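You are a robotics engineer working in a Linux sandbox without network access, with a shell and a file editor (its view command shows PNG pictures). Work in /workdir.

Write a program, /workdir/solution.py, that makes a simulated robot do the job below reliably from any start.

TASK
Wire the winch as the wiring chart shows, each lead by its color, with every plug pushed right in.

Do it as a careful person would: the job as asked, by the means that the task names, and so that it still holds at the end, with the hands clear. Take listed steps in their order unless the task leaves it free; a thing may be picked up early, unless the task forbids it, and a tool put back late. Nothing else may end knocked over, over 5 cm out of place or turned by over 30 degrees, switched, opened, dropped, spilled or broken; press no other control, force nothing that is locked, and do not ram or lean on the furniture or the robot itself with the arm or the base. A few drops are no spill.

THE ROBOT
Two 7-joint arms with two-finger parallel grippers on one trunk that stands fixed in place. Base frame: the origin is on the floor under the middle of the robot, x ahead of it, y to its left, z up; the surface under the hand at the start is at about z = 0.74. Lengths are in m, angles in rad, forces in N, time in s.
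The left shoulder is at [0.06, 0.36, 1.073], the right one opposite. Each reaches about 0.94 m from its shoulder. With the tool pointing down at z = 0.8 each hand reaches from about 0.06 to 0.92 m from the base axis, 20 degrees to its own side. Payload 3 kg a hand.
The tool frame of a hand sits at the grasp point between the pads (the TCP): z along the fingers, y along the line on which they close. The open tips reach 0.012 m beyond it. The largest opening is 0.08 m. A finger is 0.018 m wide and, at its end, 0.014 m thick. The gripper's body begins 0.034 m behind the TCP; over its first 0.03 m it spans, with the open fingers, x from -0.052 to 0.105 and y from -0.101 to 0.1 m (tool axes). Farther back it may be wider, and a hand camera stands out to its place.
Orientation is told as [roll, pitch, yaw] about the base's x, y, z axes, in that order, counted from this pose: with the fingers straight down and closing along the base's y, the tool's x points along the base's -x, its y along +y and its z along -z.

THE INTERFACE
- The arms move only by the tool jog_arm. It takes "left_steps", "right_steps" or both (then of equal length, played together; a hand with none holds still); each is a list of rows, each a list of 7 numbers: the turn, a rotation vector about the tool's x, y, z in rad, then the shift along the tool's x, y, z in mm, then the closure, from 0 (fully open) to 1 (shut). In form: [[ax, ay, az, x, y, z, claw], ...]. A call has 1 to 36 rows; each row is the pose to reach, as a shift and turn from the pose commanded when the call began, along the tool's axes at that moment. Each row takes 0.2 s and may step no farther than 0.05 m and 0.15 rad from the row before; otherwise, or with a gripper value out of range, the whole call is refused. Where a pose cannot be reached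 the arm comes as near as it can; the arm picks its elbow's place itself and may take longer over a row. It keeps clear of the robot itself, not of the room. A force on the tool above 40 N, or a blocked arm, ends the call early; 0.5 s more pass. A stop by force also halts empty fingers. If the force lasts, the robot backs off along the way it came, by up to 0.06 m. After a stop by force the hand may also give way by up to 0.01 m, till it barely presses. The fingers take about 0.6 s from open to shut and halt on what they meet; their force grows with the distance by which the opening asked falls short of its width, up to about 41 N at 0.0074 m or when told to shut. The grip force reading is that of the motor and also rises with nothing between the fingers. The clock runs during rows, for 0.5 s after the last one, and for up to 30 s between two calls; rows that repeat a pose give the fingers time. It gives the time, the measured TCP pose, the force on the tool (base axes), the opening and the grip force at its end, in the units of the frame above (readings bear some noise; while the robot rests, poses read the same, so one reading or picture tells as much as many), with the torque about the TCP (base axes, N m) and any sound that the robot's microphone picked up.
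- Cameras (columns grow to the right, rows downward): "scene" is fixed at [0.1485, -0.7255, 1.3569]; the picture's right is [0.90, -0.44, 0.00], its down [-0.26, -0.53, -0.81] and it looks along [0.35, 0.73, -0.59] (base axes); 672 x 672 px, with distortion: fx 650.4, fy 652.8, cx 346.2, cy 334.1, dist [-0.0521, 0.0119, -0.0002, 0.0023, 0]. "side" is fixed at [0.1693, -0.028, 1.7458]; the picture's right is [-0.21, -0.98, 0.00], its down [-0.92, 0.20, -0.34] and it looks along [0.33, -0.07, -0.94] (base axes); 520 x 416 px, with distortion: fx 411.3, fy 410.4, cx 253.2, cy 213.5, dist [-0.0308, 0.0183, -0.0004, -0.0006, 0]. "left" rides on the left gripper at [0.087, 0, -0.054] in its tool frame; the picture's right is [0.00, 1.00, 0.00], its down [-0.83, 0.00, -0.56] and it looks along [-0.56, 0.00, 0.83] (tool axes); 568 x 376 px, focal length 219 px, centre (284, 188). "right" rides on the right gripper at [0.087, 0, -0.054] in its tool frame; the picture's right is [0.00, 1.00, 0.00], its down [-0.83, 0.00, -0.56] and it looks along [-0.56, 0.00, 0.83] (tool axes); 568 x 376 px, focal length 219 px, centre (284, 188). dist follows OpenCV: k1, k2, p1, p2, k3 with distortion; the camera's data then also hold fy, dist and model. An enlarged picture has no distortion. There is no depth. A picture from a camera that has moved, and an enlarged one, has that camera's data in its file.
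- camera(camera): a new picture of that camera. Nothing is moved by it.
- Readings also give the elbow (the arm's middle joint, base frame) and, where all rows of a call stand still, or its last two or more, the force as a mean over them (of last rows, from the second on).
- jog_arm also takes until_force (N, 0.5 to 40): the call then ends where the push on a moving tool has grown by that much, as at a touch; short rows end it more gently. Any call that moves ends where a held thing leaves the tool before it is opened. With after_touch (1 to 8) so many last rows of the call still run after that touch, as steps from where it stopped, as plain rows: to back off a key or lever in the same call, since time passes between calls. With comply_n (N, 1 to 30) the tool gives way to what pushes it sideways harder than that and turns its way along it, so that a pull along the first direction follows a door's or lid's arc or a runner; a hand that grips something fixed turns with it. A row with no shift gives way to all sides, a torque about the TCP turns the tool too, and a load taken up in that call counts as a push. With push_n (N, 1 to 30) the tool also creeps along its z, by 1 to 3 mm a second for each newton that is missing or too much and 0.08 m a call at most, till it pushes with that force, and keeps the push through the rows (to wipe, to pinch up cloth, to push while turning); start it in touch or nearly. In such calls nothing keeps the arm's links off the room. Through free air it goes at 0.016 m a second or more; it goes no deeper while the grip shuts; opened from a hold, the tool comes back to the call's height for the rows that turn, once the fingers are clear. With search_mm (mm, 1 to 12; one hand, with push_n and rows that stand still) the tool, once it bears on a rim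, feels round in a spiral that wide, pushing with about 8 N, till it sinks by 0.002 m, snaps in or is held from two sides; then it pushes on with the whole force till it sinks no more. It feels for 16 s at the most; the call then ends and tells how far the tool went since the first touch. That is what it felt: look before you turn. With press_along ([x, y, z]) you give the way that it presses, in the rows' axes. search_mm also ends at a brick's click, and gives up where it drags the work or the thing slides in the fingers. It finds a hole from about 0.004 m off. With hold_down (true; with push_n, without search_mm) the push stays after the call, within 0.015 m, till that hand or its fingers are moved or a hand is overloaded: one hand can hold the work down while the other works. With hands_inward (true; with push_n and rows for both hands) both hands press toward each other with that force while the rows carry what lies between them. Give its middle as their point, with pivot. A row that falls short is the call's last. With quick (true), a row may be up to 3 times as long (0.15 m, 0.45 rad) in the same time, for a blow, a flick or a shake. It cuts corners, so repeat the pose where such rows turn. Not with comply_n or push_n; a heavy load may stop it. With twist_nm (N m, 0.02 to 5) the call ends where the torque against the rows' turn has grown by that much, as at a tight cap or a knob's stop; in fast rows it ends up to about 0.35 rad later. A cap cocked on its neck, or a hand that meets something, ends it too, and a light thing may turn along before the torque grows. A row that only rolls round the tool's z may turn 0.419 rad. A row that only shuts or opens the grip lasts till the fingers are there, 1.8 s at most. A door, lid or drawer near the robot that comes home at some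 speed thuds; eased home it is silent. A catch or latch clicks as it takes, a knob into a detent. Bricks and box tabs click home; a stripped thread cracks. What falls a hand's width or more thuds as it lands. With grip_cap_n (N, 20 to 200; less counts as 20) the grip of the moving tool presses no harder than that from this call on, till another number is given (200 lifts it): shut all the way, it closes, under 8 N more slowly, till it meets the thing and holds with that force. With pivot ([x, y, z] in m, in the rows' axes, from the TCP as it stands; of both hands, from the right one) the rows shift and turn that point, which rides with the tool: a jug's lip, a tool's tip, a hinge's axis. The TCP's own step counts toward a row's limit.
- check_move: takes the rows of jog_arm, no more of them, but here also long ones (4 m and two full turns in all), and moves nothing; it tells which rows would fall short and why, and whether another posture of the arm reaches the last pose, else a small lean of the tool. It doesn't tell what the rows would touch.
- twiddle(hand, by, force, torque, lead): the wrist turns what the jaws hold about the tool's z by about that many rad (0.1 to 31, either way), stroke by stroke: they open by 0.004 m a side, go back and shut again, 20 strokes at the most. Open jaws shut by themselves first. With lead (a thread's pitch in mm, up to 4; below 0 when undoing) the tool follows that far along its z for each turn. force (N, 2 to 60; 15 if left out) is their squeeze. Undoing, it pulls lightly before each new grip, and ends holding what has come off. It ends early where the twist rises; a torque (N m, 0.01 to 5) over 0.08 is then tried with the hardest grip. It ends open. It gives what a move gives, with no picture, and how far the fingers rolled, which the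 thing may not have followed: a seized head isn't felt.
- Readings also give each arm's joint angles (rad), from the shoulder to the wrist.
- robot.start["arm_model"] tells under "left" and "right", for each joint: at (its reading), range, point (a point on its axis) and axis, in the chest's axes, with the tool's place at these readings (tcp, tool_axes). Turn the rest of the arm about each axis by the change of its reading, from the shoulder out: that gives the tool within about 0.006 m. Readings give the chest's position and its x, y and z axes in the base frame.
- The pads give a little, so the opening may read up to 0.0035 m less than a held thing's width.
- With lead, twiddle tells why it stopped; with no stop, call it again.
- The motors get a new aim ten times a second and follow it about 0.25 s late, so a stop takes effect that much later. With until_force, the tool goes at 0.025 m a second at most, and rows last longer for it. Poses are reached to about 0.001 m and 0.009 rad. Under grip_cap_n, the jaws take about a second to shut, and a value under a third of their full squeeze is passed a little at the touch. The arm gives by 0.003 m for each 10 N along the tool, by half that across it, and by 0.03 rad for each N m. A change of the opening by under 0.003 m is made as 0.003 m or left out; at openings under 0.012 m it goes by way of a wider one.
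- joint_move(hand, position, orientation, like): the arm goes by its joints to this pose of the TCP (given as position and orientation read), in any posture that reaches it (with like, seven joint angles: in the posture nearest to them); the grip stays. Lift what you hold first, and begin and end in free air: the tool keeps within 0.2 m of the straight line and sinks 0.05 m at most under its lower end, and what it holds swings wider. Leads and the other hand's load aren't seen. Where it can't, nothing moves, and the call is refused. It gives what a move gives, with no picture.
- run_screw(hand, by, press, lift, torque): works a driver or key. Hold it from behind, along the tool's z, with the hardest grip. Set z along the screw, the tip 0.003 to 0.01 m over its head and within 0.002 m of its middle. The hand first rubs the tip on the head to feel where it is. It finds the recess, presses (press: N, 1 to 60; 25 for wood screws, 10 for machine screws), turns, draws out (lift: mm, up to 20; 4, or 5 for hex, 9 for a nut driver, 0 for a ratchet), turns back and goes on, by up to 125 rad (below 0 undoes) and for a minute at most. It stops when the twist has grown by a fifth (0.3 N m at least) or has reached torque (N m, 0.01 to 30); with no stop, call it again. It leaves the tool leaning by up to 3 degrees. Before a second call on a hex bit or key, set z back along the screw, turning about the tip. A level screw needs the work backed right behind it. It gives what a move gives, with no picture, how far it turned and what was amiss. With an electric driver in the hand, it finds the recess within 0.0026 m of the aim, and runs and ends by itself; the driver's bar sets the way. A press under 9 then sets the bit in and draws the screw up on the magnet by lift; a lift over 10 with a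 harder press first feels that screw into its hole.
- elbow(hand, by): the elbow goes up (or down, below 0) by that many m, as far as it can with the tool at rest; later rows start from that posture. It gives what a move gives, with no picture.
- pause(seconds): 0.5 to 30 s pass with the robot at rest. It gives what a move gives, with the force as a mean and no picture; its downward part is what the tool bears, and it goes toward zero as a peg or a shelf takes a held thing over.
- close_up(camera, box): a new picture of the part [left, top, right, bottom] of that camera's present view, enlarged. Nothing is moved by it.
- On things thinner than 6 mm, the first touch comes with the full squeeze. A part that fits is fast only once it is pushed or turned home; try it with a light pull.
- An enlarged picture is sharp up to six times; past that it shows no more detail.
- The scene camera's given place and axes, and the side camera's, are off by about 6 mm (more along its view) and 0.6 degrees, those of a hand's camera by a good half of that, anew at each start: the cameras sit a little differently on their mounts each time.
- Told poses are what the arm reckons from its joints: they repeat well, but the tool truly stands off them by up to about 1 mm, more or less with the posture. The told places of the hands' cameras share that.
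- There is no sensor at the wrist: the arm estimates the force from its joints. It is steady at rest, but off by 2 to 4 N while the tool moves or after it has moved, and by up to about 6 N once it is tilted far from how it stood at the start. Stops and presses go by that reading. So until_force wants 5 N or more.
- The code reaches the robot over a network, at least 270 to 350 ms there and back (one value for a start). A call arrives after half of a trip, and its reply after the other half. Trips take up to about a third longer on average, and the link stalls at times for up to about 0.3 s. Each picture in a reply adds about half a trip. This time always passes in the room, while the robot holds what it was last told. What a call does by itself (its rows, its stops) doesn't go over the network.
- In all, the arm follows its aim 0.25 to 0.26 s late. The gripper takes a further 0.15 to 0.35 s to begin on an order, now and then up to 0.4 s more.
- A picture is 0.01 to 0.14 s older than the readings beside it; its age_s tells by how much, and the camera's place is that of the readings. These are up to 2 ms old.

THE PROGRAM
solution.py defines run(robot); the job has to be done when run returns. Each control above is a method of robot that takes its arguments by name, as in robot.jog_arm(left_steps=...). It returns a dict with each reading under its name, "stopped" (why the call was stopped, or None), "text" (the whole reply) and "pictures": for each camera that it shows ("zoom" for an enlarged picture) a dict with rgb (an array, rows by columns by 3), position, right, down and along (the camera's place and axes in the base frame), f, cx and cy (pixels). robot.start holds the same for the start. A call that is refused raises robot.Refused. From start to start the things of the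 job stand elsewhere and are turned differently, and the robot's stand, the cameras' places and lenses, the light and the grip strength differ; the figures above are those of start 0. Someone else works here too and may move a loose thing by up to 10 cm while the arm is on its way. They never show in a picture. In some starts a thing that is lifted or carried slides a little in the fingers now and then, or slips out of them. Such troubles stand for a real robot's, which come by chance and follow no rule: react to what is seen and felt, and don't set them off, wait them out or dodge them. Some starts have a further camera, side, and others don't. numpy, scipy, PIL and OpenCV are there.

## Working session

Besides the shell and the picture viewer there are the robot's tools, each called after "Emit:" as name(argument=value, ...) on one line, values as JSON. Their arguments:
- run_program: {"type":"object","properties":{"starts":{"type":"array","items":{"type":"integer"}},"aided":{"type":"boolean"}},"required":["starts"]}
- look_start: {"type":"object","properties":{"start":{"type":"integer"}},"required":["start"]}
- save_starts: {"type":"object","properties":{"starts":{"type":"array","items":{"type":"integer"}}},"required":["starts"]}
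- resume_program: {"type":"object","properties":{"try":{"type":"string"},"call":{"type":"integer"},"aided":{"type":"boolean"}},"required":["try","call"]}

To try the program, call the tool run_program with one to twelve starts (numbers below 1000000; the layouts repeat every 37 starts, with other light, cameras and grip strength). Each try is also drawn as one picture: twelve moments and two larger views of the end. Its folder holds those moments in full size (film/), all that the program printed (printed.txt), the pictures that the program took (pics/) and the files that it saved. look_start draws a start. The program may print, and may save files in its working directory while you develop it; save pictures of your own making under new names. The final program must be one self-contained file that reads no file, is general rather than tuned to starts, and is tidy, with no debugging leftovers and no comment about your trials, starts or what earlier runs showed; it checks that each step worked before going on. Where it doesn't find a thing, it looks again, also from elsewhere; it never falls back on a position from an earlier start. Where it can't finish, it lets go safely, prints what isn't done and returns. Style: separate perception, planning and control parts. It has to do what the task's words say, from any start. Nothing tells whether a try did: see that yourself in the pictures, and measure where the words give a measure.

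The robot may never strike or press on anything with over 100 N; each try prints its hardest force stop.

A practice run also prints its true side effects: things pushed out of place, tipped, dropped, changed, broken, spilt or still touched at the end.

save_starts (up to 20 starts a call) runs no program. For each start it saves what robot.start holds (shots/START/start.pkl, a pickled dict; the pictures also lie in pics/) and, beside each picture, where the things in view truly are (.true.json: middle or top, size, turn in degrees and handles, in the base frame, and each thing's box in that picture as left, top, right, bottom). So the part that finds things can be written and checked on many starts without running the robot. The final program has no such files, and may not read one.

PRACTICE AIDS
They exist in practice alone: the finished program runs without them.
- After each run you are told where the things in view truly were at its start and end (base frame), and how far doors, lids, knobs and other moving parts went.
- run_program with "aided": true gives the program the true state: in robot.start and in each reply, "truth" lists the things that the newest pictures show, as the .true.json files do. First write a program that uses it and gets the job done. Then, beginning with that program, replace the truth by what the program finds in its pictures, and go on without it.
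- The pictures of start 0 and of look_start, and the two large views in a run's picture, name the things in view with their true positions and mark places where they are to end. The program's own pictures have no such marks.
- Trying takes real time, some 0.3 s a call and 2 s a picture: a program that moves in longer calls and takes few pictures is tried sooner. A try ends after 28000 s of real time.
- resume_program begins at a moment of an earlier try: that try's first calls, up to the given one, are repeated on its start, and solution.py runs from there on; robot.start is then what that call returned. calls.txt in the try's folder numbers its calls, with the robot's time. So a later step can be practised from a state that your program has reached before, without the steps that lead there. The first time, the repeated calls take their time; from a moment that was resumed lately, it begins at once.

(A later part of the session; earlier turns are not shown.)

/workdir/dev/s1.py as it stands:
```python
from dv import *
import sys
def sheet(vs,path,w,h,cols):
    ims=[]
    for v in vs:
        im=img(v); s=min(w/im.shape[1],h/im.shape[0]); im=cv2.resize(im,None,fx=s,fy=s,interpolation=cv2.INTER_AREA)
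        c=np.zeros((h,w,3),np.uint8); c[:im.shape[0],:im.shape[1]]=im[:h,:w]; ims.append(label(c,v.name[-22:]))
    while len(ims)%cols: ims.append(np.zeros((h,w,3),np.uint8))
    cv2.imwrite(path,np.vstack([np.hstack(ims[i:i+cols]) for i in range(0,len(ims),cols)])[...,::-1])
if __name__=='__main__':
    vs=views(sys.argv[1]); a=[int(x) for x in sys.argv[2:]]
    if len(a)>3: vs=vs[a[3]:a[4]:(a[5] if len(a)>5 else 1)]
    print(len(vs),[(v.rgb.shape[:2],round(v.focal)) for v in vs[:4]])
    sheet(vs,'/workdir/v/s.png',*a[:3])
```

Emit:
run_program(starts=[170,144,183,77,132,145,91,92,93,94,97,98])

```text
start 170: the program ran to its end; ended at 1323 s after 647 calls; force stops 0; side effects: none; picture: runs/017_start170/film.png
truly, at the start (base frame, m): green winch lead middle [0.578, -0.05, 0.745]; green bullet plug middle [0.659, 0.04, 0.747], turned -56.0 degrees; green bullet plug middle [0.687, -0.009, 0.748], turned -55.0 degrees; red winch lead middle [0.588, -0.274, 0.744]; red bullet plug middle [0.697, -0.223, 0.747], turned -80.0 degrees; red bullet plug middle [0.707, -0.286, 0.747], turned -80.0 degrees; black winch lead middle [0.614, -0.102, 0.745]; black bullet plug middle [0.732, -0.081, 0.747], turned -94.0 degrees; black bullet plug middle [0.726, -0.142, 0.747], turned -94.0 degrees; yellow winch lead middle [0.588, 0.241, 0.744]; yellow bullet plug middle [0.698, 0.289, 0.747], turned -81.0 degrees; yellow bullet plug middle [0.707, 0.226, 0.747], turned -82.0 degrees; blue winch lead middle [0.53, 0.123, 0.745]; blue bullet plug middle [0.642, 0.135, 0.748], turned 105.0 degrees; blue bullet plug middle [0.631, 0.09, 0.751], turned 63.0 degrees
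truly, at the end (base frame, m): green winch lead middle [0.693, 0.22, 0.767]; green bullet plug middle [0.784, 0.345, 0.782], turned -89.0 degrees; green bullet plug middle [0.784, 0.09, 0.782], turned -90.0 degrees; red winch lead middle [0.692, 0.12, 0.765]; red bullet plug middle [0.784, 0.0, 0.782], turned -91.0 degrees; red bullet plug middle [0.784, 0.243, 0.782], turned -89.0 degrees; black winch lead middle [0.682, 0.116, 0.778]; black bullet plug middle [0.784, 0.187, 0.782], turned 91.0 degrees; black bullet plug middle [0.784, 0.045, 0.782], turned 90.0 degrees; yellow winch lead middle [0.672, -0.139, 0.762]; yellow bullet plug middle [0.784, -0.09, 0.782], turned -90.0 degrees; yellow bullet plug middle [0.784, -0.189, 0.782], turned -90.0 degrees; blue winch lead middle [0.686, -0.135, 0.774]; blue bullet plug middle [0.784, -0.045, 0.782], turned 90.0 degrees; blue bullet plug middle [0.784, -0.241, 0.782], turned 89.0 degrees
Trying again: the left hand was stopped: stopped (left hand): the held thing left the tool; the commanded pose is now the measured one.
Trying again: no loose black plug was seen.
Trying again: no loose black plug was seen.
Trying again: no loose black plug was seen.
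Trying again: the right hand fell short: stopped in row 4 (right hand): the held thing left the tool; the commanded pose is now the measured one.
Trying again: no loose black plug was seen.
Trying again: no loose black plug was seen.
Trying again: no loose black plug was seen.
Trying again: no loose black plug was seen.
Trying again: the black plug is not where it was.
Trying again: the black plug is not where it was.
Trying again: no hand can take the black plug.
Trying again: no hand can take the black plug.
Trying again: no hand can take the black plug.
Laying the black lead out anew.
All plugs are home.

start 144: the program ran to its end; ended at 640 s after 302 calls; force stops 0; side effects: none; picture: runs/017_start144/film.png
truly, at the start (base frame, m): green winch lead middle [0.533, -0.028, 0.744]; green bullet plug middle [0.63, 0.044, 0.747], turned -69.0 degrees; green bullet plug middle [0.651, -0.016, 0.748], turned -69.0 degrees; red winch lead middle [0.536, -0.194, 0.744]; red bullet plug middle [0.655, -0.188, 0.747], turned -102.0 degrees; red bullet plug middle [0.642, -0.25, 0.747], turned -102.0 degrees; black winch lead middle [0.579, -0.082, 0.745]; black bullet plug middle [0.698, -0.077, 0.747], turned -103.0 degrees; black bullet plug middle [0.684, -0.139, 0.747], turned -104.0 degrees; yellow winch lead middle [0.539, 0.346, 0.746]; yellow bullet plug middle [0.635, 0.4, 0.75], turned 128.0 degrees; yellow bullet plug middle [0.65, 0.344, 0.747], turned 81.0 degrees; blue winch lead middle [0.565, 0.248, 0.744]; blue bullet plug middle [0.681, 0.221, 0.747], turned -118.0 degrees; blue bullet plug middle [0.651, 0.165, 0.747], turned -119.0 degrees
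truly, at the end (base frame, m): green winch lead middle [0.645, 0.268, 0.762]; green bullet plug middle [0.734, 0.395, 0.782], turned -89.0 degrees; green bullet plug middle [0.734, 0.14, 0.782], turned -90.0 degrees; red winch lead middle [0.646, 0.174, 0.766]; red bullet plug middle [0.734, 0.05, 0.782], turned -91.0 degrees; red bullet plug middle [0.734, 0.293, 0.782], turned -90.0 degrees; black winch lead middle [0.687, 0.205, 0.766]; black bullet plug middle [0.734, 0.095, 0.782], turned -90.0 degrees; black bullet plug middle [0.734, 0.237, 0.782], turned -90.0 degrees; yellow winch lead middle [0.624, -0.075, 0.767]; yellow bullet plug middle [0.734, -0.139, 0.782], turned 90.0 degrees; yellow bullet plug middle [0.734, -0.04, 0.782], turned 90.0 degrees; blue winch lead middle [0.635, -0.094, 0.77]; blue bullet plug middle [0.734, -0.191, 0.782], turned -90.0 degrees; blue bullet plug middle [0.734, 0.005, 0.782], turned -90.0 degrees
All plugs are home.

start 183: the program crashed; ended at 1274 s after 650 calls; force stops 0; side effects: ww black lead a is still touched; picture: runs/017_start183/film.png
truly, at the start (base frame, m): green winch lead middle [0.488, 0.039, 0.743]; green bullet plug middle [0.603, 0.005, 0.747], turned -122.0 degrees; green bullet plug middle [0.569, -0.049, 0.747], turned -122.0 degrees; red winch lead middle [0.399, -0.23, 0.745]; red bullet plug middle [0.514, -0.24, 0.747], turned 92.0 degrees; red bullet plug middle [0.479, -0.298, 0.75], turned 41.0 degrees; black winch lead middle [0.456, -0.155, 0.744]; black bullet plug middle [0.567, -0.11, 0.747], turned -83.0 degrees; black bullet plug middle [0.574, -0.173, 0.747], turned -83.0 degrees; yellow winch lead middle [0.439, 0.29, 0.744]; yellow bullet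 plug middle [0.553, 0.324, 0.747], turned -89.0 degrees; yellow bullet plug middle [0.555, 0.26, 0.747], turned -89.0 degrees; blue winch lead middle [0.505, 0.187, 0.744]; blue bullet plug middle [0.622, 0.214, 0.747], turned -92.0 degrees; blue bullet plug middle [0.619, 0.151, 0.747], turned -92.0 degrees
truly, at the end (base frame, m): green winch lead middle [0.595, 0.219, 0.764]; green bullet plug middle [0.684, 0.345, 0.782], turned -90.0 degrees; green bullet plug middle [0.684, 0.09, 0.782], turned -90.0 degrees; red winch lead middle [0.589, -0.033, 0.789]; red bullet plug middle [0.659, 0.049, 0.759], turned 162.0 degrees; red bullet plug middle [0.684, 0.0, 0.782], turned 90.0 degrees; black winch lead middle [0.594, 0.132, 0.771]; black bullet plug middle [0.684, 0.045, 0.782], turned -89.0 degrees; black bullet plug middle [0.684, 0.187, 0.782], turned -90.0 degrees; yellow winch lead middle [0.572, -0.138, 0.762]; yellow bullet plug middle [0.684, -0.09, 0.782], turned -90.0 degrees; yellow bullet plug middle [0.684, -0.189, 0.782], turned -90.0 degrees; blue winch lead middle [0.587, -0.136, 0.771]; blue bullet plug middle [0.684, -0.241, 0.782], turned -91.0 degrees; blue bullet plug middle [0.684, -0.045, 0.782], turned -90.0 degrees
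o hand can take the red plug.
Trying again: no hand can take the red plug.
Trying again: no hand can take the red plug.
Trying again: no hand can take the red plug.
Trying again: no hand can take the red plug.
Laying the red lead out anew.
Trying again: no hand can take the red plug.
Trying again: no hand can take the red plug.
Laying the red lead out anew.
Trying again: no hand can take the red plug.
Trying again: no hand can take the red plug.
Trying again: no hand can take the red plug.
Trying again: no hand can take the red plug.
Trying again: no hand can take the red plug.
Laying the red lead out anew.
Trying again: no hand can take the red plug.
Trying again: no hand can take the red plug.
Laying the red lead out anew.
The red plug did not go in; taking it anew.
Trying again: no hand can take the red plug.
Traceback (most recent call last):
  File "solution.py", line 1344, in run
    try: _run(robot)
         ~~~~^^^^^^^
  File "solution.py", line 1281, in run
    job.work()
    ~~~~~~~~^^
  File "solution.py", line 1260, in work
    self.wire(*sockets)
    ~~~~~~~~~^^^^^^^^^^
  File "solution.py", line 1210, in wire
    self.persist(self.connect, first)
    ~~~~~~~~~~~~^^^^^^^^^^^^^^^^^^^^^
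  File "solution.py", line 1237, in persist
    if step(*arguments):
       ~~~~^^^^^^^^^^^^
  File "solution.py", line 1204, in connect
    self.push_again(index)
    ~~~~~~~~~~~~~~~^^^^^^^
  File "solution.py", line 1165, in push_again
    if not (arm.holds(grasp.grip) and self.push_home(arm, grasp.grip, index)):
                                      ~~~~~~~~~~~~~~^^^^^^^^^^^^^^^^^^^^^^^^
  File "solution.py", line 1091, in push_home
    if not arm.jog(entry_pose(row, index, grip, 0.035), step=0.004, until_force=2 * TOUCH_FORCE):
           ~~~~~~~^^^^^^^^^^^^^^^^^^^^^^^^^^^^^^^^^^^^^^^^^^^^^^^^^^^^^^^^^^^^^^^^^^^^^^^^^^^^^^
  File "solution.py", line 858, in jog
    self.reply = self.call(self.robot.jog_arm, **{f"{self.hand}_steps": rows}, **guard)
                 ~~~~~~~~~^^^^^^^^^^^^^^^^^^^^^^^^^^^^^^^^^^^^^^^^^^^^^^^^^^^^^^^^^^^^^
  File "solution.py", line 1300, in _logged
    if _N[0]>650: raise SystemError('development limit of calls')
                  ^^^^^^^^^^^^^^^^^^^^^^^^^^^^^^^^^^^^^^^^^^^^^^^
SystemError: development limit of calls

start 77: the program ran to its end; ended at 630 s after 310 calls; force stops 0; side effects: none; picture: runs/017_start77/film.png
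truly, at the start (base frame, m): green winch lead middle [0.588, 0.142, 0.743]; green bullet plug middle [0.697, 0.194, 0.747], turned -80.0 degrees; green bullet plug middle [0.708, 0.131, 0.747], turned -80.0 degrees; red winch lead middle [0.587, -0.207, 0.744]; red bullet plug middle [0.68, -0.132, 0.747], turned -67.0 degrees; red bullet plug middle [0.705, -0.19, 0.747], turned -67.0 degrees; black winch lead middle [0.532, -0.017, 0.744]; black bullet plug middle [0.615, 0.069, 0.747], turned -60.0 degrees; black bullet plug middle [0.647, 0.013, 0.747], turned -60.0 degrees; yellow winch lead middle [0.538, 0.383, 0.745]; yellow bullet plug middle [0.636, 0.46, 0.747], turned -63.0 degrees; yellow bullet plug middle [0.642, 0.416, 0.748], turned -54.0 degrees; blue winch lead middle [0.564, 0.314, 0.746]; blue bullet plug middle [0.674, 0.341, 0.747], turned -94.0 degrees; blue bullet plug middle [0.683, 0.286, 0.747], turned -90.0 degrees
truly, at the end (base frame, m): green winch lead middle [0.695, 0.37, 0.764]; green bullet plug middle [0.784, 0.495, 0.782], turned -90.0 degrees; green bullet plug middle [0.784, 0.24, 0.782], turned -90.0 degrees; red winch lead middle [0.694, 0.277, 0.764]; red bullet plug middle [0.784, 0.15, 0.782], turned -91.0 degrees; red bullet plug middle [0.784, 0.393, 0.782], turned -89.0 degrees; black winch lead middle [0.704, 0.286, 0.77]; black bullet plug middle [0.784, 0.195, 0.782], turned -91.0 degrees; black bullet plug middle [0.784, 0.337, 0.782], turned -89.0 degrees; yellow winch lead middle [0.67, 0.011, 0.773]; yellow bullet plug middle [0.784, -0.039, 0.782], turned 89.0 degrees; yellow bullet plug middle [0.784, 0.06, 0.782], turned 90.0 degrees; blue winch lead middle [0.694, 0.025, 0.77]; blue bullet plug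 middle [0.784, -0.091, 0.782], turned -91.0 degrees; blue bullet plug middle [0.784, 0.105, 0.782], turned -90.0 degrees
The green plug did not go in; taking it anew.
The yellow plug did not go in; taking it anew.
All plugs are home.

start 132: the program ran to its end; ended at 820 s after 398 calls; force stops 1, the hardest at 40 N; side effects: none; picture: runs/017_start132/film.png
truly, at the start (base frame, m): green winch lead middle [0.526, 0.138, 0.743]; green bullet plug middle [0.642, 0.107, 0.747], turned -121.0 degrees; green bullet plug middle [0.609, 0.052, 0.747], turned -121.0 degrees; red winch lead middle [0.474, -0.173, 0.746]; red bullet plug middle [0.578, -0.23, 0.748], turned -133.0 degrees; red bullet plug middle [0.543, -0.27, 0.747], turned -130.0 degrees; black winch lead middle [0.513, -0.127, 0.744]; black bullet plug middle [0.584, -0.031, 0.747], turned -53.0 degrees; black bullet plug middle [0.623, -0.081, 0.747], turned -52.0 degrees; yellow winch lead middle [0.447, 0.226, 0.743]; yellow bullet plug middle [0.559, 0.267, 0.747], turned -85.0 degrees; yellow bullet plug middle [0.564, 0.203, 0.747], turned -85.0 degrees; blue winch lead middle [0.567, 0.219, 0.751]; blue bullet plug middle [0.683, 0.242, 0.747], turned -96.0 degrees; blue bullet plug middle [0.677, 0.178, 0.747], turned -96.0 degrees
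truly, at the end (base frame, m): green winch lead middle [0.646, 0.273, 0.764]; green bullet plug middle [0.734, 0.395, 0.782], turned -90.0 degrees; green bullet plug middle [0.734, 0.14, 0.782], turned -90.0 degrees; red winch lead middle [0.645, 0.178, 0.763]; red bullet plug middle [0.734, 0.05, 0.782], turned -91.0 degrees; red bullet plug middle [0.734, 0.293, 0.782], turned -90.0 degrees; black winch lead middle [0.653, 0.187, 0.771]; black bullet plug middle [0.734, 0.095, 0.782], turned -91.0 degrees; black bullet plug middle [0.734, 0.237, 0.782], turned -90.0 degrees; yellow winch lead middle [0.625, -0.102, 0.762]; yellow bullet plug middle [0.734, -0.04, 0.782], turned -89.0 degrees; yellow bullet plug middle [0.734, -0.139, 0.782], turned -90.0 degrees; blue winch lead middle [0.635, -0.088, 0.77]; blue bullet plug middle [0.734, -0.191, 0.782], turned -90.0 degrees; blue bullet plug middle [0.734, 0.005, 0.782], turned -90.0 degrees
Trying again: no hand can take the blue plug.
The blue plug did not go in; taking it anew.
Trying again: the right hand fell short: stopped in row 4 (right hand): the held thing left the tool; the commanded pose is now the measured one.
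All plugs are home.

start 145: the program ran to its end; ended at 641 s after 306 calls; force stops 0; side effects: none; picture: runs/017_start145/film.png
truly, at the start (base frame, m): green winch lead middle [0.59, -0.035, 0.743]; green bullet plug middle [0.709, -0.05, 0.747], turned -113.0 degrees; green bullet plug middle [0.684, -0.109, 0.747], turned -113.0 degrees; red winch lead middle [0.576, -0.336, 0.744]; red bullet plug middle [0.695, -0.326, 0.747], turned -101.0 degrees; red bullet plug middle [0.683, -0.389, 0.747], turned -101.0 degrees; black winch lead middle [0.616, -0.17, 0.744]; black bullet plug middle [0.736, -0.16, 0.747], turned -101.0 degrees; black bullet plug middle [0.723, -0.223, 0.747], turned -101.0 degrees; yellow winch lead middle [0.515, 0.29, 0.744]; yellow bullet plug middle [0.627, 0.249, 0.747], turned -126.0 degrees; yellow bullet plug middle [0.59, 0.197, 0.747], turned -126.0 degrees; blue winch lead middle [0.586, 0.078, 0.744]; blue bullet plug middle [0.702, 0.105, 0.747], turned -92.0 degrees; blue bullet plug middle [0.7, 0.041, 0.747], turned -92.0 degrees
truly, at the end (base frame, m): green winch lead middle [0.695, 0.171, 0.764]; green bullet plug middle [0.784, 0.295, 0.782], turned -90.0 degrees; green bullet plug middle [0.784, 0.04, 0.782], turned -90.0 degrees; red winch lead middle [0.695, 0.078, 0.763]; red bullet plug middle [0.784, -0.05, 0.782], turned -91.0 degrees; red bullet plug middle [0.784, 0.193, 0.782], turned -90.0 degrees; black winch lead middle [0.704, 0.088, 0.771]; black bullet plug middle [0.784, -0.005, 0.782], turned -91.0 degrees; black bullet plug middle [0.784, 0.137, 0.782], turned -90.0 degrees; yellow winch lead middle [0.672, -0.188, 0.762]; yellow bullet plug middle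 [0.784, -0.14, 0.782], turned -90.0 degrees; yellow bullet plug middle [0.784, -0.239, 0.782], turned -90.0 degrees; blue winch lead middle [0.689, -0.185, 0.772]; blue bullet plug middle [0.784, -0.291, 0.782], turned -90.0 degrees; blue bullet plug middle [0.784, -0.095, 0.782], turned -90.0 degrees
All plugs are home.

start 91: the program ran to its end; ended at 626 s after 302 calls; force stops 0; side effects: none; picture: runs/017_start91/film.png
truly, at the start (base frame, m): green winch lead middle [0.454, -0.056, 0.743]; green bullet plug middle [0.56, 0.0, 0.747], turned -78.0 degrees; green bullet plug middle [0.574, -0.062, 0.747], turned -78.0 degrees; red winch lead middle [0.464, -0.294, 0.744]; red bullet plug middle [0.582, -0.311, 0.747], turned -114.0 degrees; red bullet plug middle [0.556, -0.37, 0.747], turned -114.0 degrees; black winch lead middle [0.436, -0.166, 0.744]; black bullet plug middle [0.542, -0.11, 0.747], turned -78.0 degrees; black bullet plug middle [0.555, -0.173, 0.747], turned -78.0 degrees; yellow winch lead middle [0.397, 0.325, 0.744]; yellow bullet plug middle [0.515, 0.305, 0.747], turned -115.0 degrees; yellow bullet plug middle [0.488, 0.247, 0.747], turned -115.0 degrees; blue winch lead middle [0.442, 0.139, 0.744]; blue bullet plug middle [0.561, 0.141, 0.747], turned -105.0 degrees; blue bullet plug middle [0.545, 0.079, 0.747], turned -105.0 degrees
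truly, at the end (base frame, m): green winch lead middle [0.545, 0.222, 0.764]; green bullet plug middle [0.634, 0.345, 0.782], turned -90.0 degrees; green bullet plug middle [0.634, 0.09, 0.782], turned -90.0 degrees; red winch lead middle [0.545, 0.128, 0.763]; red bullet plug middle [0.634, 0.0, 0.782], turned -91.0 degrees; red bullet plug middle [0.634, 0.243, 0.782], turned -90.0 degrees; black winch lead middle [0.553, 0.137, 0.772]; black bullet plug middle [0.634, 0.045, 0.782], turned -91.0 degrees; black bullet plug middle [0.634, 0.187, 0.782], turned -90.0 degrees; yellow winch lead middle [0.522, -0.138, 0.763]; yellow bullet plug middle [0.634, -0.09, 0.782], turned -90.0 degrees; yellow bullet plug middle [0.634, -0.189, 0.782], turned -90.0 degrees; blue winch lead middle [0.54, -0.135, 0.772]; blue bullet plug middle [0.634, -0.241, 0.782], turned -91.0 degrees; blue bullet plug middle [0.634, -0.045, 0.782], turned -90.0 degrees
All plugs are home.

start 92: the program ran to its end; ended at 640 s after 303 calls; force stops 0; side effects: none; picture: runs/017_start92/film.png
truly, at the start (base frame, m): green winch lead middle [0.504, 0.041, 0.743]; green bullet plug middle [0.603, 0.108, 0.747], turned -72.0 degrees; green bullet plug middle [0.624, 0.047, 0.747], turned -72.0 degrees; red winch lead middle [0.481, -0.234, 0.744]; red bullet plug middle [0.598, -0.207, 0.747], turned -93.0 degrees; red bullet plug middle [0.595, -0.271, 0.747], turned -93.0 degrees; black winch lead middle [0.493, -0.063, 0.744]; black bullet plug middle [0.612, -0.077, 0.747], turned -113.0 degrees; black bullet plug middle [0.588, -0.136, 0.747], turned -113.0 degrees; yellow winch lead middle [0.454, 0.273, 0.746]; yellow bullet plug middle [0.51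, 0.375, 0.747], turned -45.0 degrees; yellow bullet plug middle [0.546, 0.346, 0.748], turned -37.0 degrees; blue winch lead middle [0.495, 0.24, 0.744]; blue bullet plug middle [0.616, 0.255, 0.747], turned -97.0 degrees; blue bullet plug middle [0.603, 0.192, 0.747], turned -98.0 degrees
truly, at the end (base frame, m): green winch lead middle [0.595, 0.271, 0.765]; green bullet plug middle [0.684, 0.395, 0.782], turned -90.0 degrees; green bullet plug middle [0.684, 0.14, 0.782], turned -90.0 degrees; red winch lead middle [0.594, 0.177, 0.764]; red bullet plug middle [0.684, 0.05, 0.782], turned -91.0 degrees; red bullet plug middle [0.684, 0.293, 0.782], turned -89.0 degrees; black winch lead middle [0.604, 0.188, 0.771]; black bullet plug middle [0.684, 0.095, 0.782], turned -91.0 degrees; black bullet plug middle [0.684, 0.237, 0.782], turned -90.0 degrees; yellow winch lead middle [0.572, -0.087, 0.763]; yellow bullet plug middle [0.684, -0.04, 0.782], turned -90.0 degrees; yellow bullet plug middle [0.684, -0.139, 0.782], turned -90.0 degrees; blue winch lead middle [0.589, -0.085, 0.772]; blue bullet plug middle [0.684, -0.191, 0.782], turned -91.0 degrees; blue bullet plug middle [0.684, 0.005, 0.782], turned -90.0 degrees
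All plugs are home.

start 93: the program ran to its end; ended at 691 s after 339 calls; force stops 0; side effects: none; picture: runs/017_start93/film.png
truly, at the start (base frame, m): green winch lead middle [0.589, 0.105, 0.743]; green bullet plug middle [0.704, 0.111, 0.747], turned -103.0 degrees; green bullet plug middle [0.699, 0.048, 0.747], turned -103.0 degrees; red winch lead middle [0.603, -0.226, 0.744]; red bullet plug middle [0.722, -0.211, 0.747], turned -99.0 degrees; red bullet plug middle [0.712, -0.275, 0.747], turned -99.0 degrees; black winch lead middle [0.593, -0.005, 0.744]; black bullet plug middle [0.705, -0.044, 0.747], turned -124.0 degrees; black bullet plug middle [0.676, -0.09, 0.747], turned -122.0 degrees; yellow winch lead middle [0.565, 0.414, 0.744]; yellow bullet plug middle [0.681, 0.443, 0.747], turned -92.0 degrees; yellow bullet plug middle [0.679, 0.379, 0.747], turned -92.0 degrees; blue winch lead middle [0.611, 0.256, 0.744]; blue bullet plug middle [0.729, 0.272, 0.747], turned -98.0 degrees; blue bullet plug middle [0.721, 0.208, 0.747], turned -98.0 degrees
truly, at the end (base frame, m): green winch lead middle [0.693, 0.319, 0.768]; green bullet plug middle [0.784, 0.445, 0.782], turned -90.0 degrees; green bullet plug middle [0.784, 0.19, 0.782], turned -90.0 degrees; red winch lead middle [0.695, 0.225, 0.766]; red bullet plug middle [0.784, 0.1, 0.782], turned -91.0 degrees; red bullet plug middle [0.784, 0.343, 0.782], turned -89.0 degrees; black winch lead middle [0.704, 0.238, 0.768]; black bullet plug middle [0.784, 0.145, 0.782], turned -91.0 degrees; black bullet plug middle [0.784, 0.287, 0.782], turned -90.0 degrees; yellow winch lead middle [0.672, -0.038, 0.763]; yellow bullet plug middle [0.784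, 0.01, 0.782], turned -90.0 degrees; yellow bullet plug middle [0.784, -0.089, 0.782], turned -90.0 degrees; blue winch lead middle [0.689, -0.034, 0.772]; blue bullet plug middle [0.784, -0.141, 0.782], turned -90.0 degrees; blue bullet plug middle [0.784, 0.055, 0.782], turned -90.0 degrees
The green plug did not go in; taking it anew.
Trying again: the left hand was stopped: stopped (left hand): the held thing left the tool; the commanded pose is now the measured one.
Trying again: the right hand fell short: stopped in row 4 (right hand): the held thing left the tool; the commanded pose is now the measured one.
All plugs are home.

start 94: the program ran to its end; ended at 646 s after 319 calls; force stops 0; side effects: none; picture: runs/017_start94/film.png
truly, at the start (base frame, m): green winch lead middle [0.463, 0.048, 0.743]; green bullet plug middle [0.583, 0.054, 0.747], turned -103.0 degrees; green bullet plug middle [0.569, -0.009, 0.747], turned -103.0 degrees; red winch lead middle [0.361, -0.203, 0.744]; red bullet plug middle [0.476, -0.17, 0.747], turned -89.0 degrees; red bullet plug middle [0.476, -0.234, 0.747], turned -89.0 degrees; black winch lead middle [0.455, -0.085, 0.744]; black bullet plug middle [0.572, -0.061, 0.747], turned -94.0 degrees; black bullet plug middle [0.568, -0.125, 0.747], turned -94.0 degrees; yellow winch lead middle [0.417, 0.244, 0.744]; yellow bullet plug middle [0.512, 0.316, 0.747], turned -68.0 degrees; yellow bullet plug middle [0.536, 0.257, 0.747], turned -68.0 degrees; blue winch lead middle [0.398, 0.1, 0.745]; blue bullet plug middle [0.485, 0.18, 0.747], turned -62.0 degrees; blue bullet plug middle [0.513, 0.131, 0.748], turned -61.0 degrees
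truly, at the end (base frame, m): green winch lead middle [0.546, 0.222, 0.764]; green bullet plug middle [0.634, 0.345, 0.782], turned -90.0 degrees; green bullet plug middle [0.634, 0.09, 0.782], turned -90.0 degrees; red winch lead middle [0.545, 0.128, 0.764]; red bullet plug middle [0.634, 0.0, 0.782], turned -91.0 degrees; red bullet plug middle [0.634, 0.243, 0.782], turned -90.0 degrees; black winch lead middle [0.552, 0.136, 0.772]; black bullet plug middle [0.634, 0.045, 0.782], turned -91.0 degrees; black bullet plug middle [0.634, 0.187, 0.782], turned -90.0 degrees; yellow winch lead middle [0.522, -0.138, 0.763]; yellow bullet plug middle [0.634, -0.09, 0.782], turned -90.0 degrees; yellow bullet plug middle [0.634, -0.189, 0.782], turned -90.0 degrees; blue winch lead middle [0.539, -0.136, 0.772]; blue bullet plug middle [0.634, -0.241, 0.782], turned -91.0 degrees; blue bullet plug middle [0.634, -0.045, 0.782], turned -90.0 degrees
Trying again: the right hand fell short: stopped in row 4 (right hand): the held thing left the tool; the commanded pose is now the measured one.
All plugs are home.

start 97: the program ran to its end; ended at 623 s after 302 calls; force stops 0; side effects: none; picture: runs/017_start97/film.png
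truly, at the start (base frame, m): green winch lead middle [0.576, 0.035, 0.743]; green bullet plug middle [0.683, 0.103, 0.747], turned -70.0 degrees; green bullet plug middle [0.68, 0.059, 0.747], turned -58.0 degrees; red winch lead middle [0.615, -0.129, 0.744]; red bullet plug middle [0.73, -0.163, 0.747], turned -122.0 degrees; red bullet plug middle [0.695, -0.217, 0.747], turned -122.0 degrees; black winch lead middle [0.592, -0.039, 0.745]; black bullet plug middle [0.711, -0.035, 0.747], turned -102.0 degrees; black bullet plug middle [0.701, -0.077, 0.747], turned -95.0 degrees; yellow winch lead middle [0.56, 0.334, 0.744]; yellow bullet plug middle [0.654, 0.408, 0.747], turned -67.0 degrees; yellow bullet plug middle [0.679, 0.349, 0.747], turned -67.0 degrees; blue winch lead middle [0.609, 0.155, 0.744]; blue bullet plug middle [0.713, 0.215, 0.747], turned -75.0 degrees; blue bullet plug middle [0.729, 0.153, 0.747], turned -75.0 degrees
truly, at the end (base frame, m): green winch lead middle [0.696, 0.322, 0.764]; green bullet plug middle [0.784, 0.445, 0.782], turned -90.0 degrees; green bullet plug middle [0.784, 0.19, 0.782], turned -90.0 degrees; red winch lead middle [0.695, 0.228, 0.763]; red bullet plug middle [0.784, 0.1, 0.782], turned -91.0 degrees; red bullet plug middle [0.784, 0.343, 0.782], turned -90.0 degrees; black winch lead middle [0.705, 0.239, 0.771]; black bullet plug middle [0.784, 0.145, 0.782], turned -91.0 degrees; black bullet plug middle [0.784, 0.287, 0.782], turned -90.0 degrees; yellow winch lead middle [0.672, -0.037, 0.763]; yellow bullet plug middle [0.784, 0.01, 0.782], turned -90.0 degrees; yellow bullet plug middle [0.784, -0.089, 0.782], turned -90.0 degrees; blue winch lead middle [0.689, -0.035, 0.772]; blue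 bullet plug middle [0.784, -0.141, 0.782], turned -91.0 degrees; blue bullet plug middle [0.784, 0.055, 0.782], turned -90.0 degrees
All plugs are home.

start 98: the program ran to its end; ended at 632 s after 301 calls; force stops 0; side effects: none; picture: runs/017_start98/film.png
truly, at the start (base frame, m): green winch lead middle [0.466, -0.024, 0.743]; green bullet plug middle [0.579, 0.016, 0.747], turned -86.0 degrees; green bullet plug middle [0.583, -0.048, 0.747], turned -86.0 degrees; red winch lead middle [0.548, -0.33, 0.744]; red bullet plug middle [0.666, -0.352, 0.747], turned -116.0 degrees; red bullet plug middle [0.638, -0.409, 0.747], turned -116.0 degrees; black winch lead middle [0.447, -0.18, 0.744]; black bullet plug middle [0.558, -0.137, 0.747], turned -85.0 degrees; black bullet plug middle [0.564, -0.2, 0.747], turned -85.0 degrees; yellow winch lead middle [0.407, 0.219, 0.744]; yellow bullet plug middle [0.52, 0.258, 0.747], turned -86.0 degrees; yellow bullet plug middle [0.524, 0.194, 0.747], turned -86.0 degrees; blue winch lead middle [0.516, 0.134, 0.744]; blue bullet plug middle [0.635, 0.147, 0.747], turned -100.0 degrees; blue bullet plug middle [0.624, 0.083, 0.747], turned -100.0 degrees
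truly, at the end (base frame, m): green winch lead middle [0.595, 0.171, 0.765]; green bullet plug middle [0.684, 0.295, 0.782], turned -90.0 degrees; green bullet plug middle [0.684, 0.04, 0.782], turned -90.0 degrees; red winch lead middle [0.595, 0.078, 0.764]; red bullet plug middle [0.684, -0.05, 0.782], turned -91.0 degrees; red bullet plug middle [0.684, 0.193, 0.782], turned -90.0 degrees; black winch lead middle [0.604, 0.087, 0.771]; black bullet plug middle [0.684, -0.005, 0.782], turned -91.0 degrees; black bullet plug middle [0.684, 0.137, 0.782], turned -89.0 degrees; yellow winch lead middle [0.572, -0.187, 0.763]; yellow bullet plug middle [0.684, -0.14, 0.782], turned -90.0 degrees; yellow bullet plug middle [0.684, -0.239, 0.782], turned -90.0 degrees; blue winch lead middle [0.588, -0.185, 0.772]; blue bullet plug middle [0.684, -0.291, 0.782], turned -91.0 degrees; blue bullet plug middle [0.684, -0.095, 0.782], turned -90.0 degrees
All plugs are home.
```

```bash
cd /workdir/dev; python lg.py '017_start183' v | fold -w 220; python lg.py '017_start170' v | fold -w 220; cat cut.sh; cat sv.py
```

```text
== 017_start183 
 28l:yel1* 45l:blu-2* 62l:gre-32 80l:gre-77 100r:bla6 116r:bla-63 134r:red-48,L0.56* 150r:red-0,L0.56,b12* 166r:red-0,L0.55,b12 [182 no hand can take the red plug.] [190 no hand can take the red plug.] [194 no hand can t
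ake the red plug.] [196 Laying the red lead out anew.] 214r:red-0,L0.55,b12 [232 no hand can take the red plug.] [238 no hand can take the red plug.] [240 Laying the red lead out anew.] 258r:red-2,sk-14,b19 [272 no hand 
can take the red plug.] [276 no hand can take the red plug.] 284l:blu-24* 304r:blu4* 319l:yel-9 344r:yel-75 361r:blu38 378r:blu-74 [405 no hand can take the red plug.] [409 no hand can take the red plug.] [417 no hand ca
n take the red plug.] [419 Laying the red lead out anew.] 437r:red1 [456 no hand can take the red plug.] [460 no hand can take the red plug.] [462 Laying the red lead out anew.] 480r:red-4,sk-14,L0.56,b19 [498 no hand ca
n take the red plug.] [502 no hand can take the red plug.] [526 no hand can take the red plug.] [530 no hand can take the red plug.] [536 no hand can take the red plug.] [538 Laying the red lead out anew.] 559r:red-3,L0.
56,b12 [578 no hand can take the red plug.] [584 no hand can take the red plug.] [586 Laying the red lead out anew.] 604r:red-3,sk-14,b19 [611 The red plug did not go in; taking it anew.] 621l:red1,sk-14,b24 [640 no hand
 can take the red plug.] [649 NOSNAP]650     if _N[0]>650: raise SystemError('development limit of calls')
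650 SystemError: development limit of calls

== 017_start170 real total 2418
 27l:yel9* 44l:blu-27,L0.53,b4* 61l:gre34 80l:gre-59,b50* 92l:gre-40,L0.52 108l:bla-51,L0.66 [113 thud] [113 SLIP] 119l:bla-38,L0.54,b12 [161 no loose black plug was seen.] [188 no loose black plug was seen.] [215 no loo
se black plug was seen.] 221r:red9* [225 SLIP] [252 no loose black plug was seen.] [279 no loose black plug was seen.] [306 no loose black plug was seen.] 312r:red7,sk14,b19* [345 no loose black plug was seen.] [359 the 
black plug is not where it was.] [377 the black plug is not where it was.] 385r:red38 404l:red-71 421l:blu49,L0.60,b4* 442r:blu2* 458l:yel-7 484r:yel-71 501r:blu44 518r:blu-80 [552 no hand can take the black plug.] [556 
no hand can take the black plug.] [560 no hand can take the black plug.] [562 Laying the black lead out anew.] 583r:bla-5,L0.54 602l:bla111,sk14,L0.70,b24 [647 All plugs are home.]
# cut.sh run from to
awk -v a=$2 -v b=$3 '/^[0-9]+ /{n=$1} n>=a && n<=b' /workdir/runs/$1/log.txt | grep -v " look " | sed -E "s/ q \[[^]]*\] real [0-9]+//; s/.stops so far[^N]*N.,? ?//; s/np.float64//g" | cut -c1-${4:-220}
from s1 import *
import sys
vs=[]
for a in sys.argv[1:]:
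    run,rng=a.split(':'); 
    allv=sorted(glob.glob(f'/workdir/runs/{run}/v*.pkl'),key=lambda f:int(f.split('/v')[-1].split('_')[0]))
    for r in rng.split(','):
        lo,hi=(r.split('-')*2)[:2]
        vs+=[loadv(f) for f in allv if int(lo)<=int(f.split('/v')[-1].split('_')[0])<=int(hi) and (lo==hi or 'inspect' not in f)]
print(len(vs)); sheet(vs[:12],'/workdir/v/s.png',568,376,3)
```

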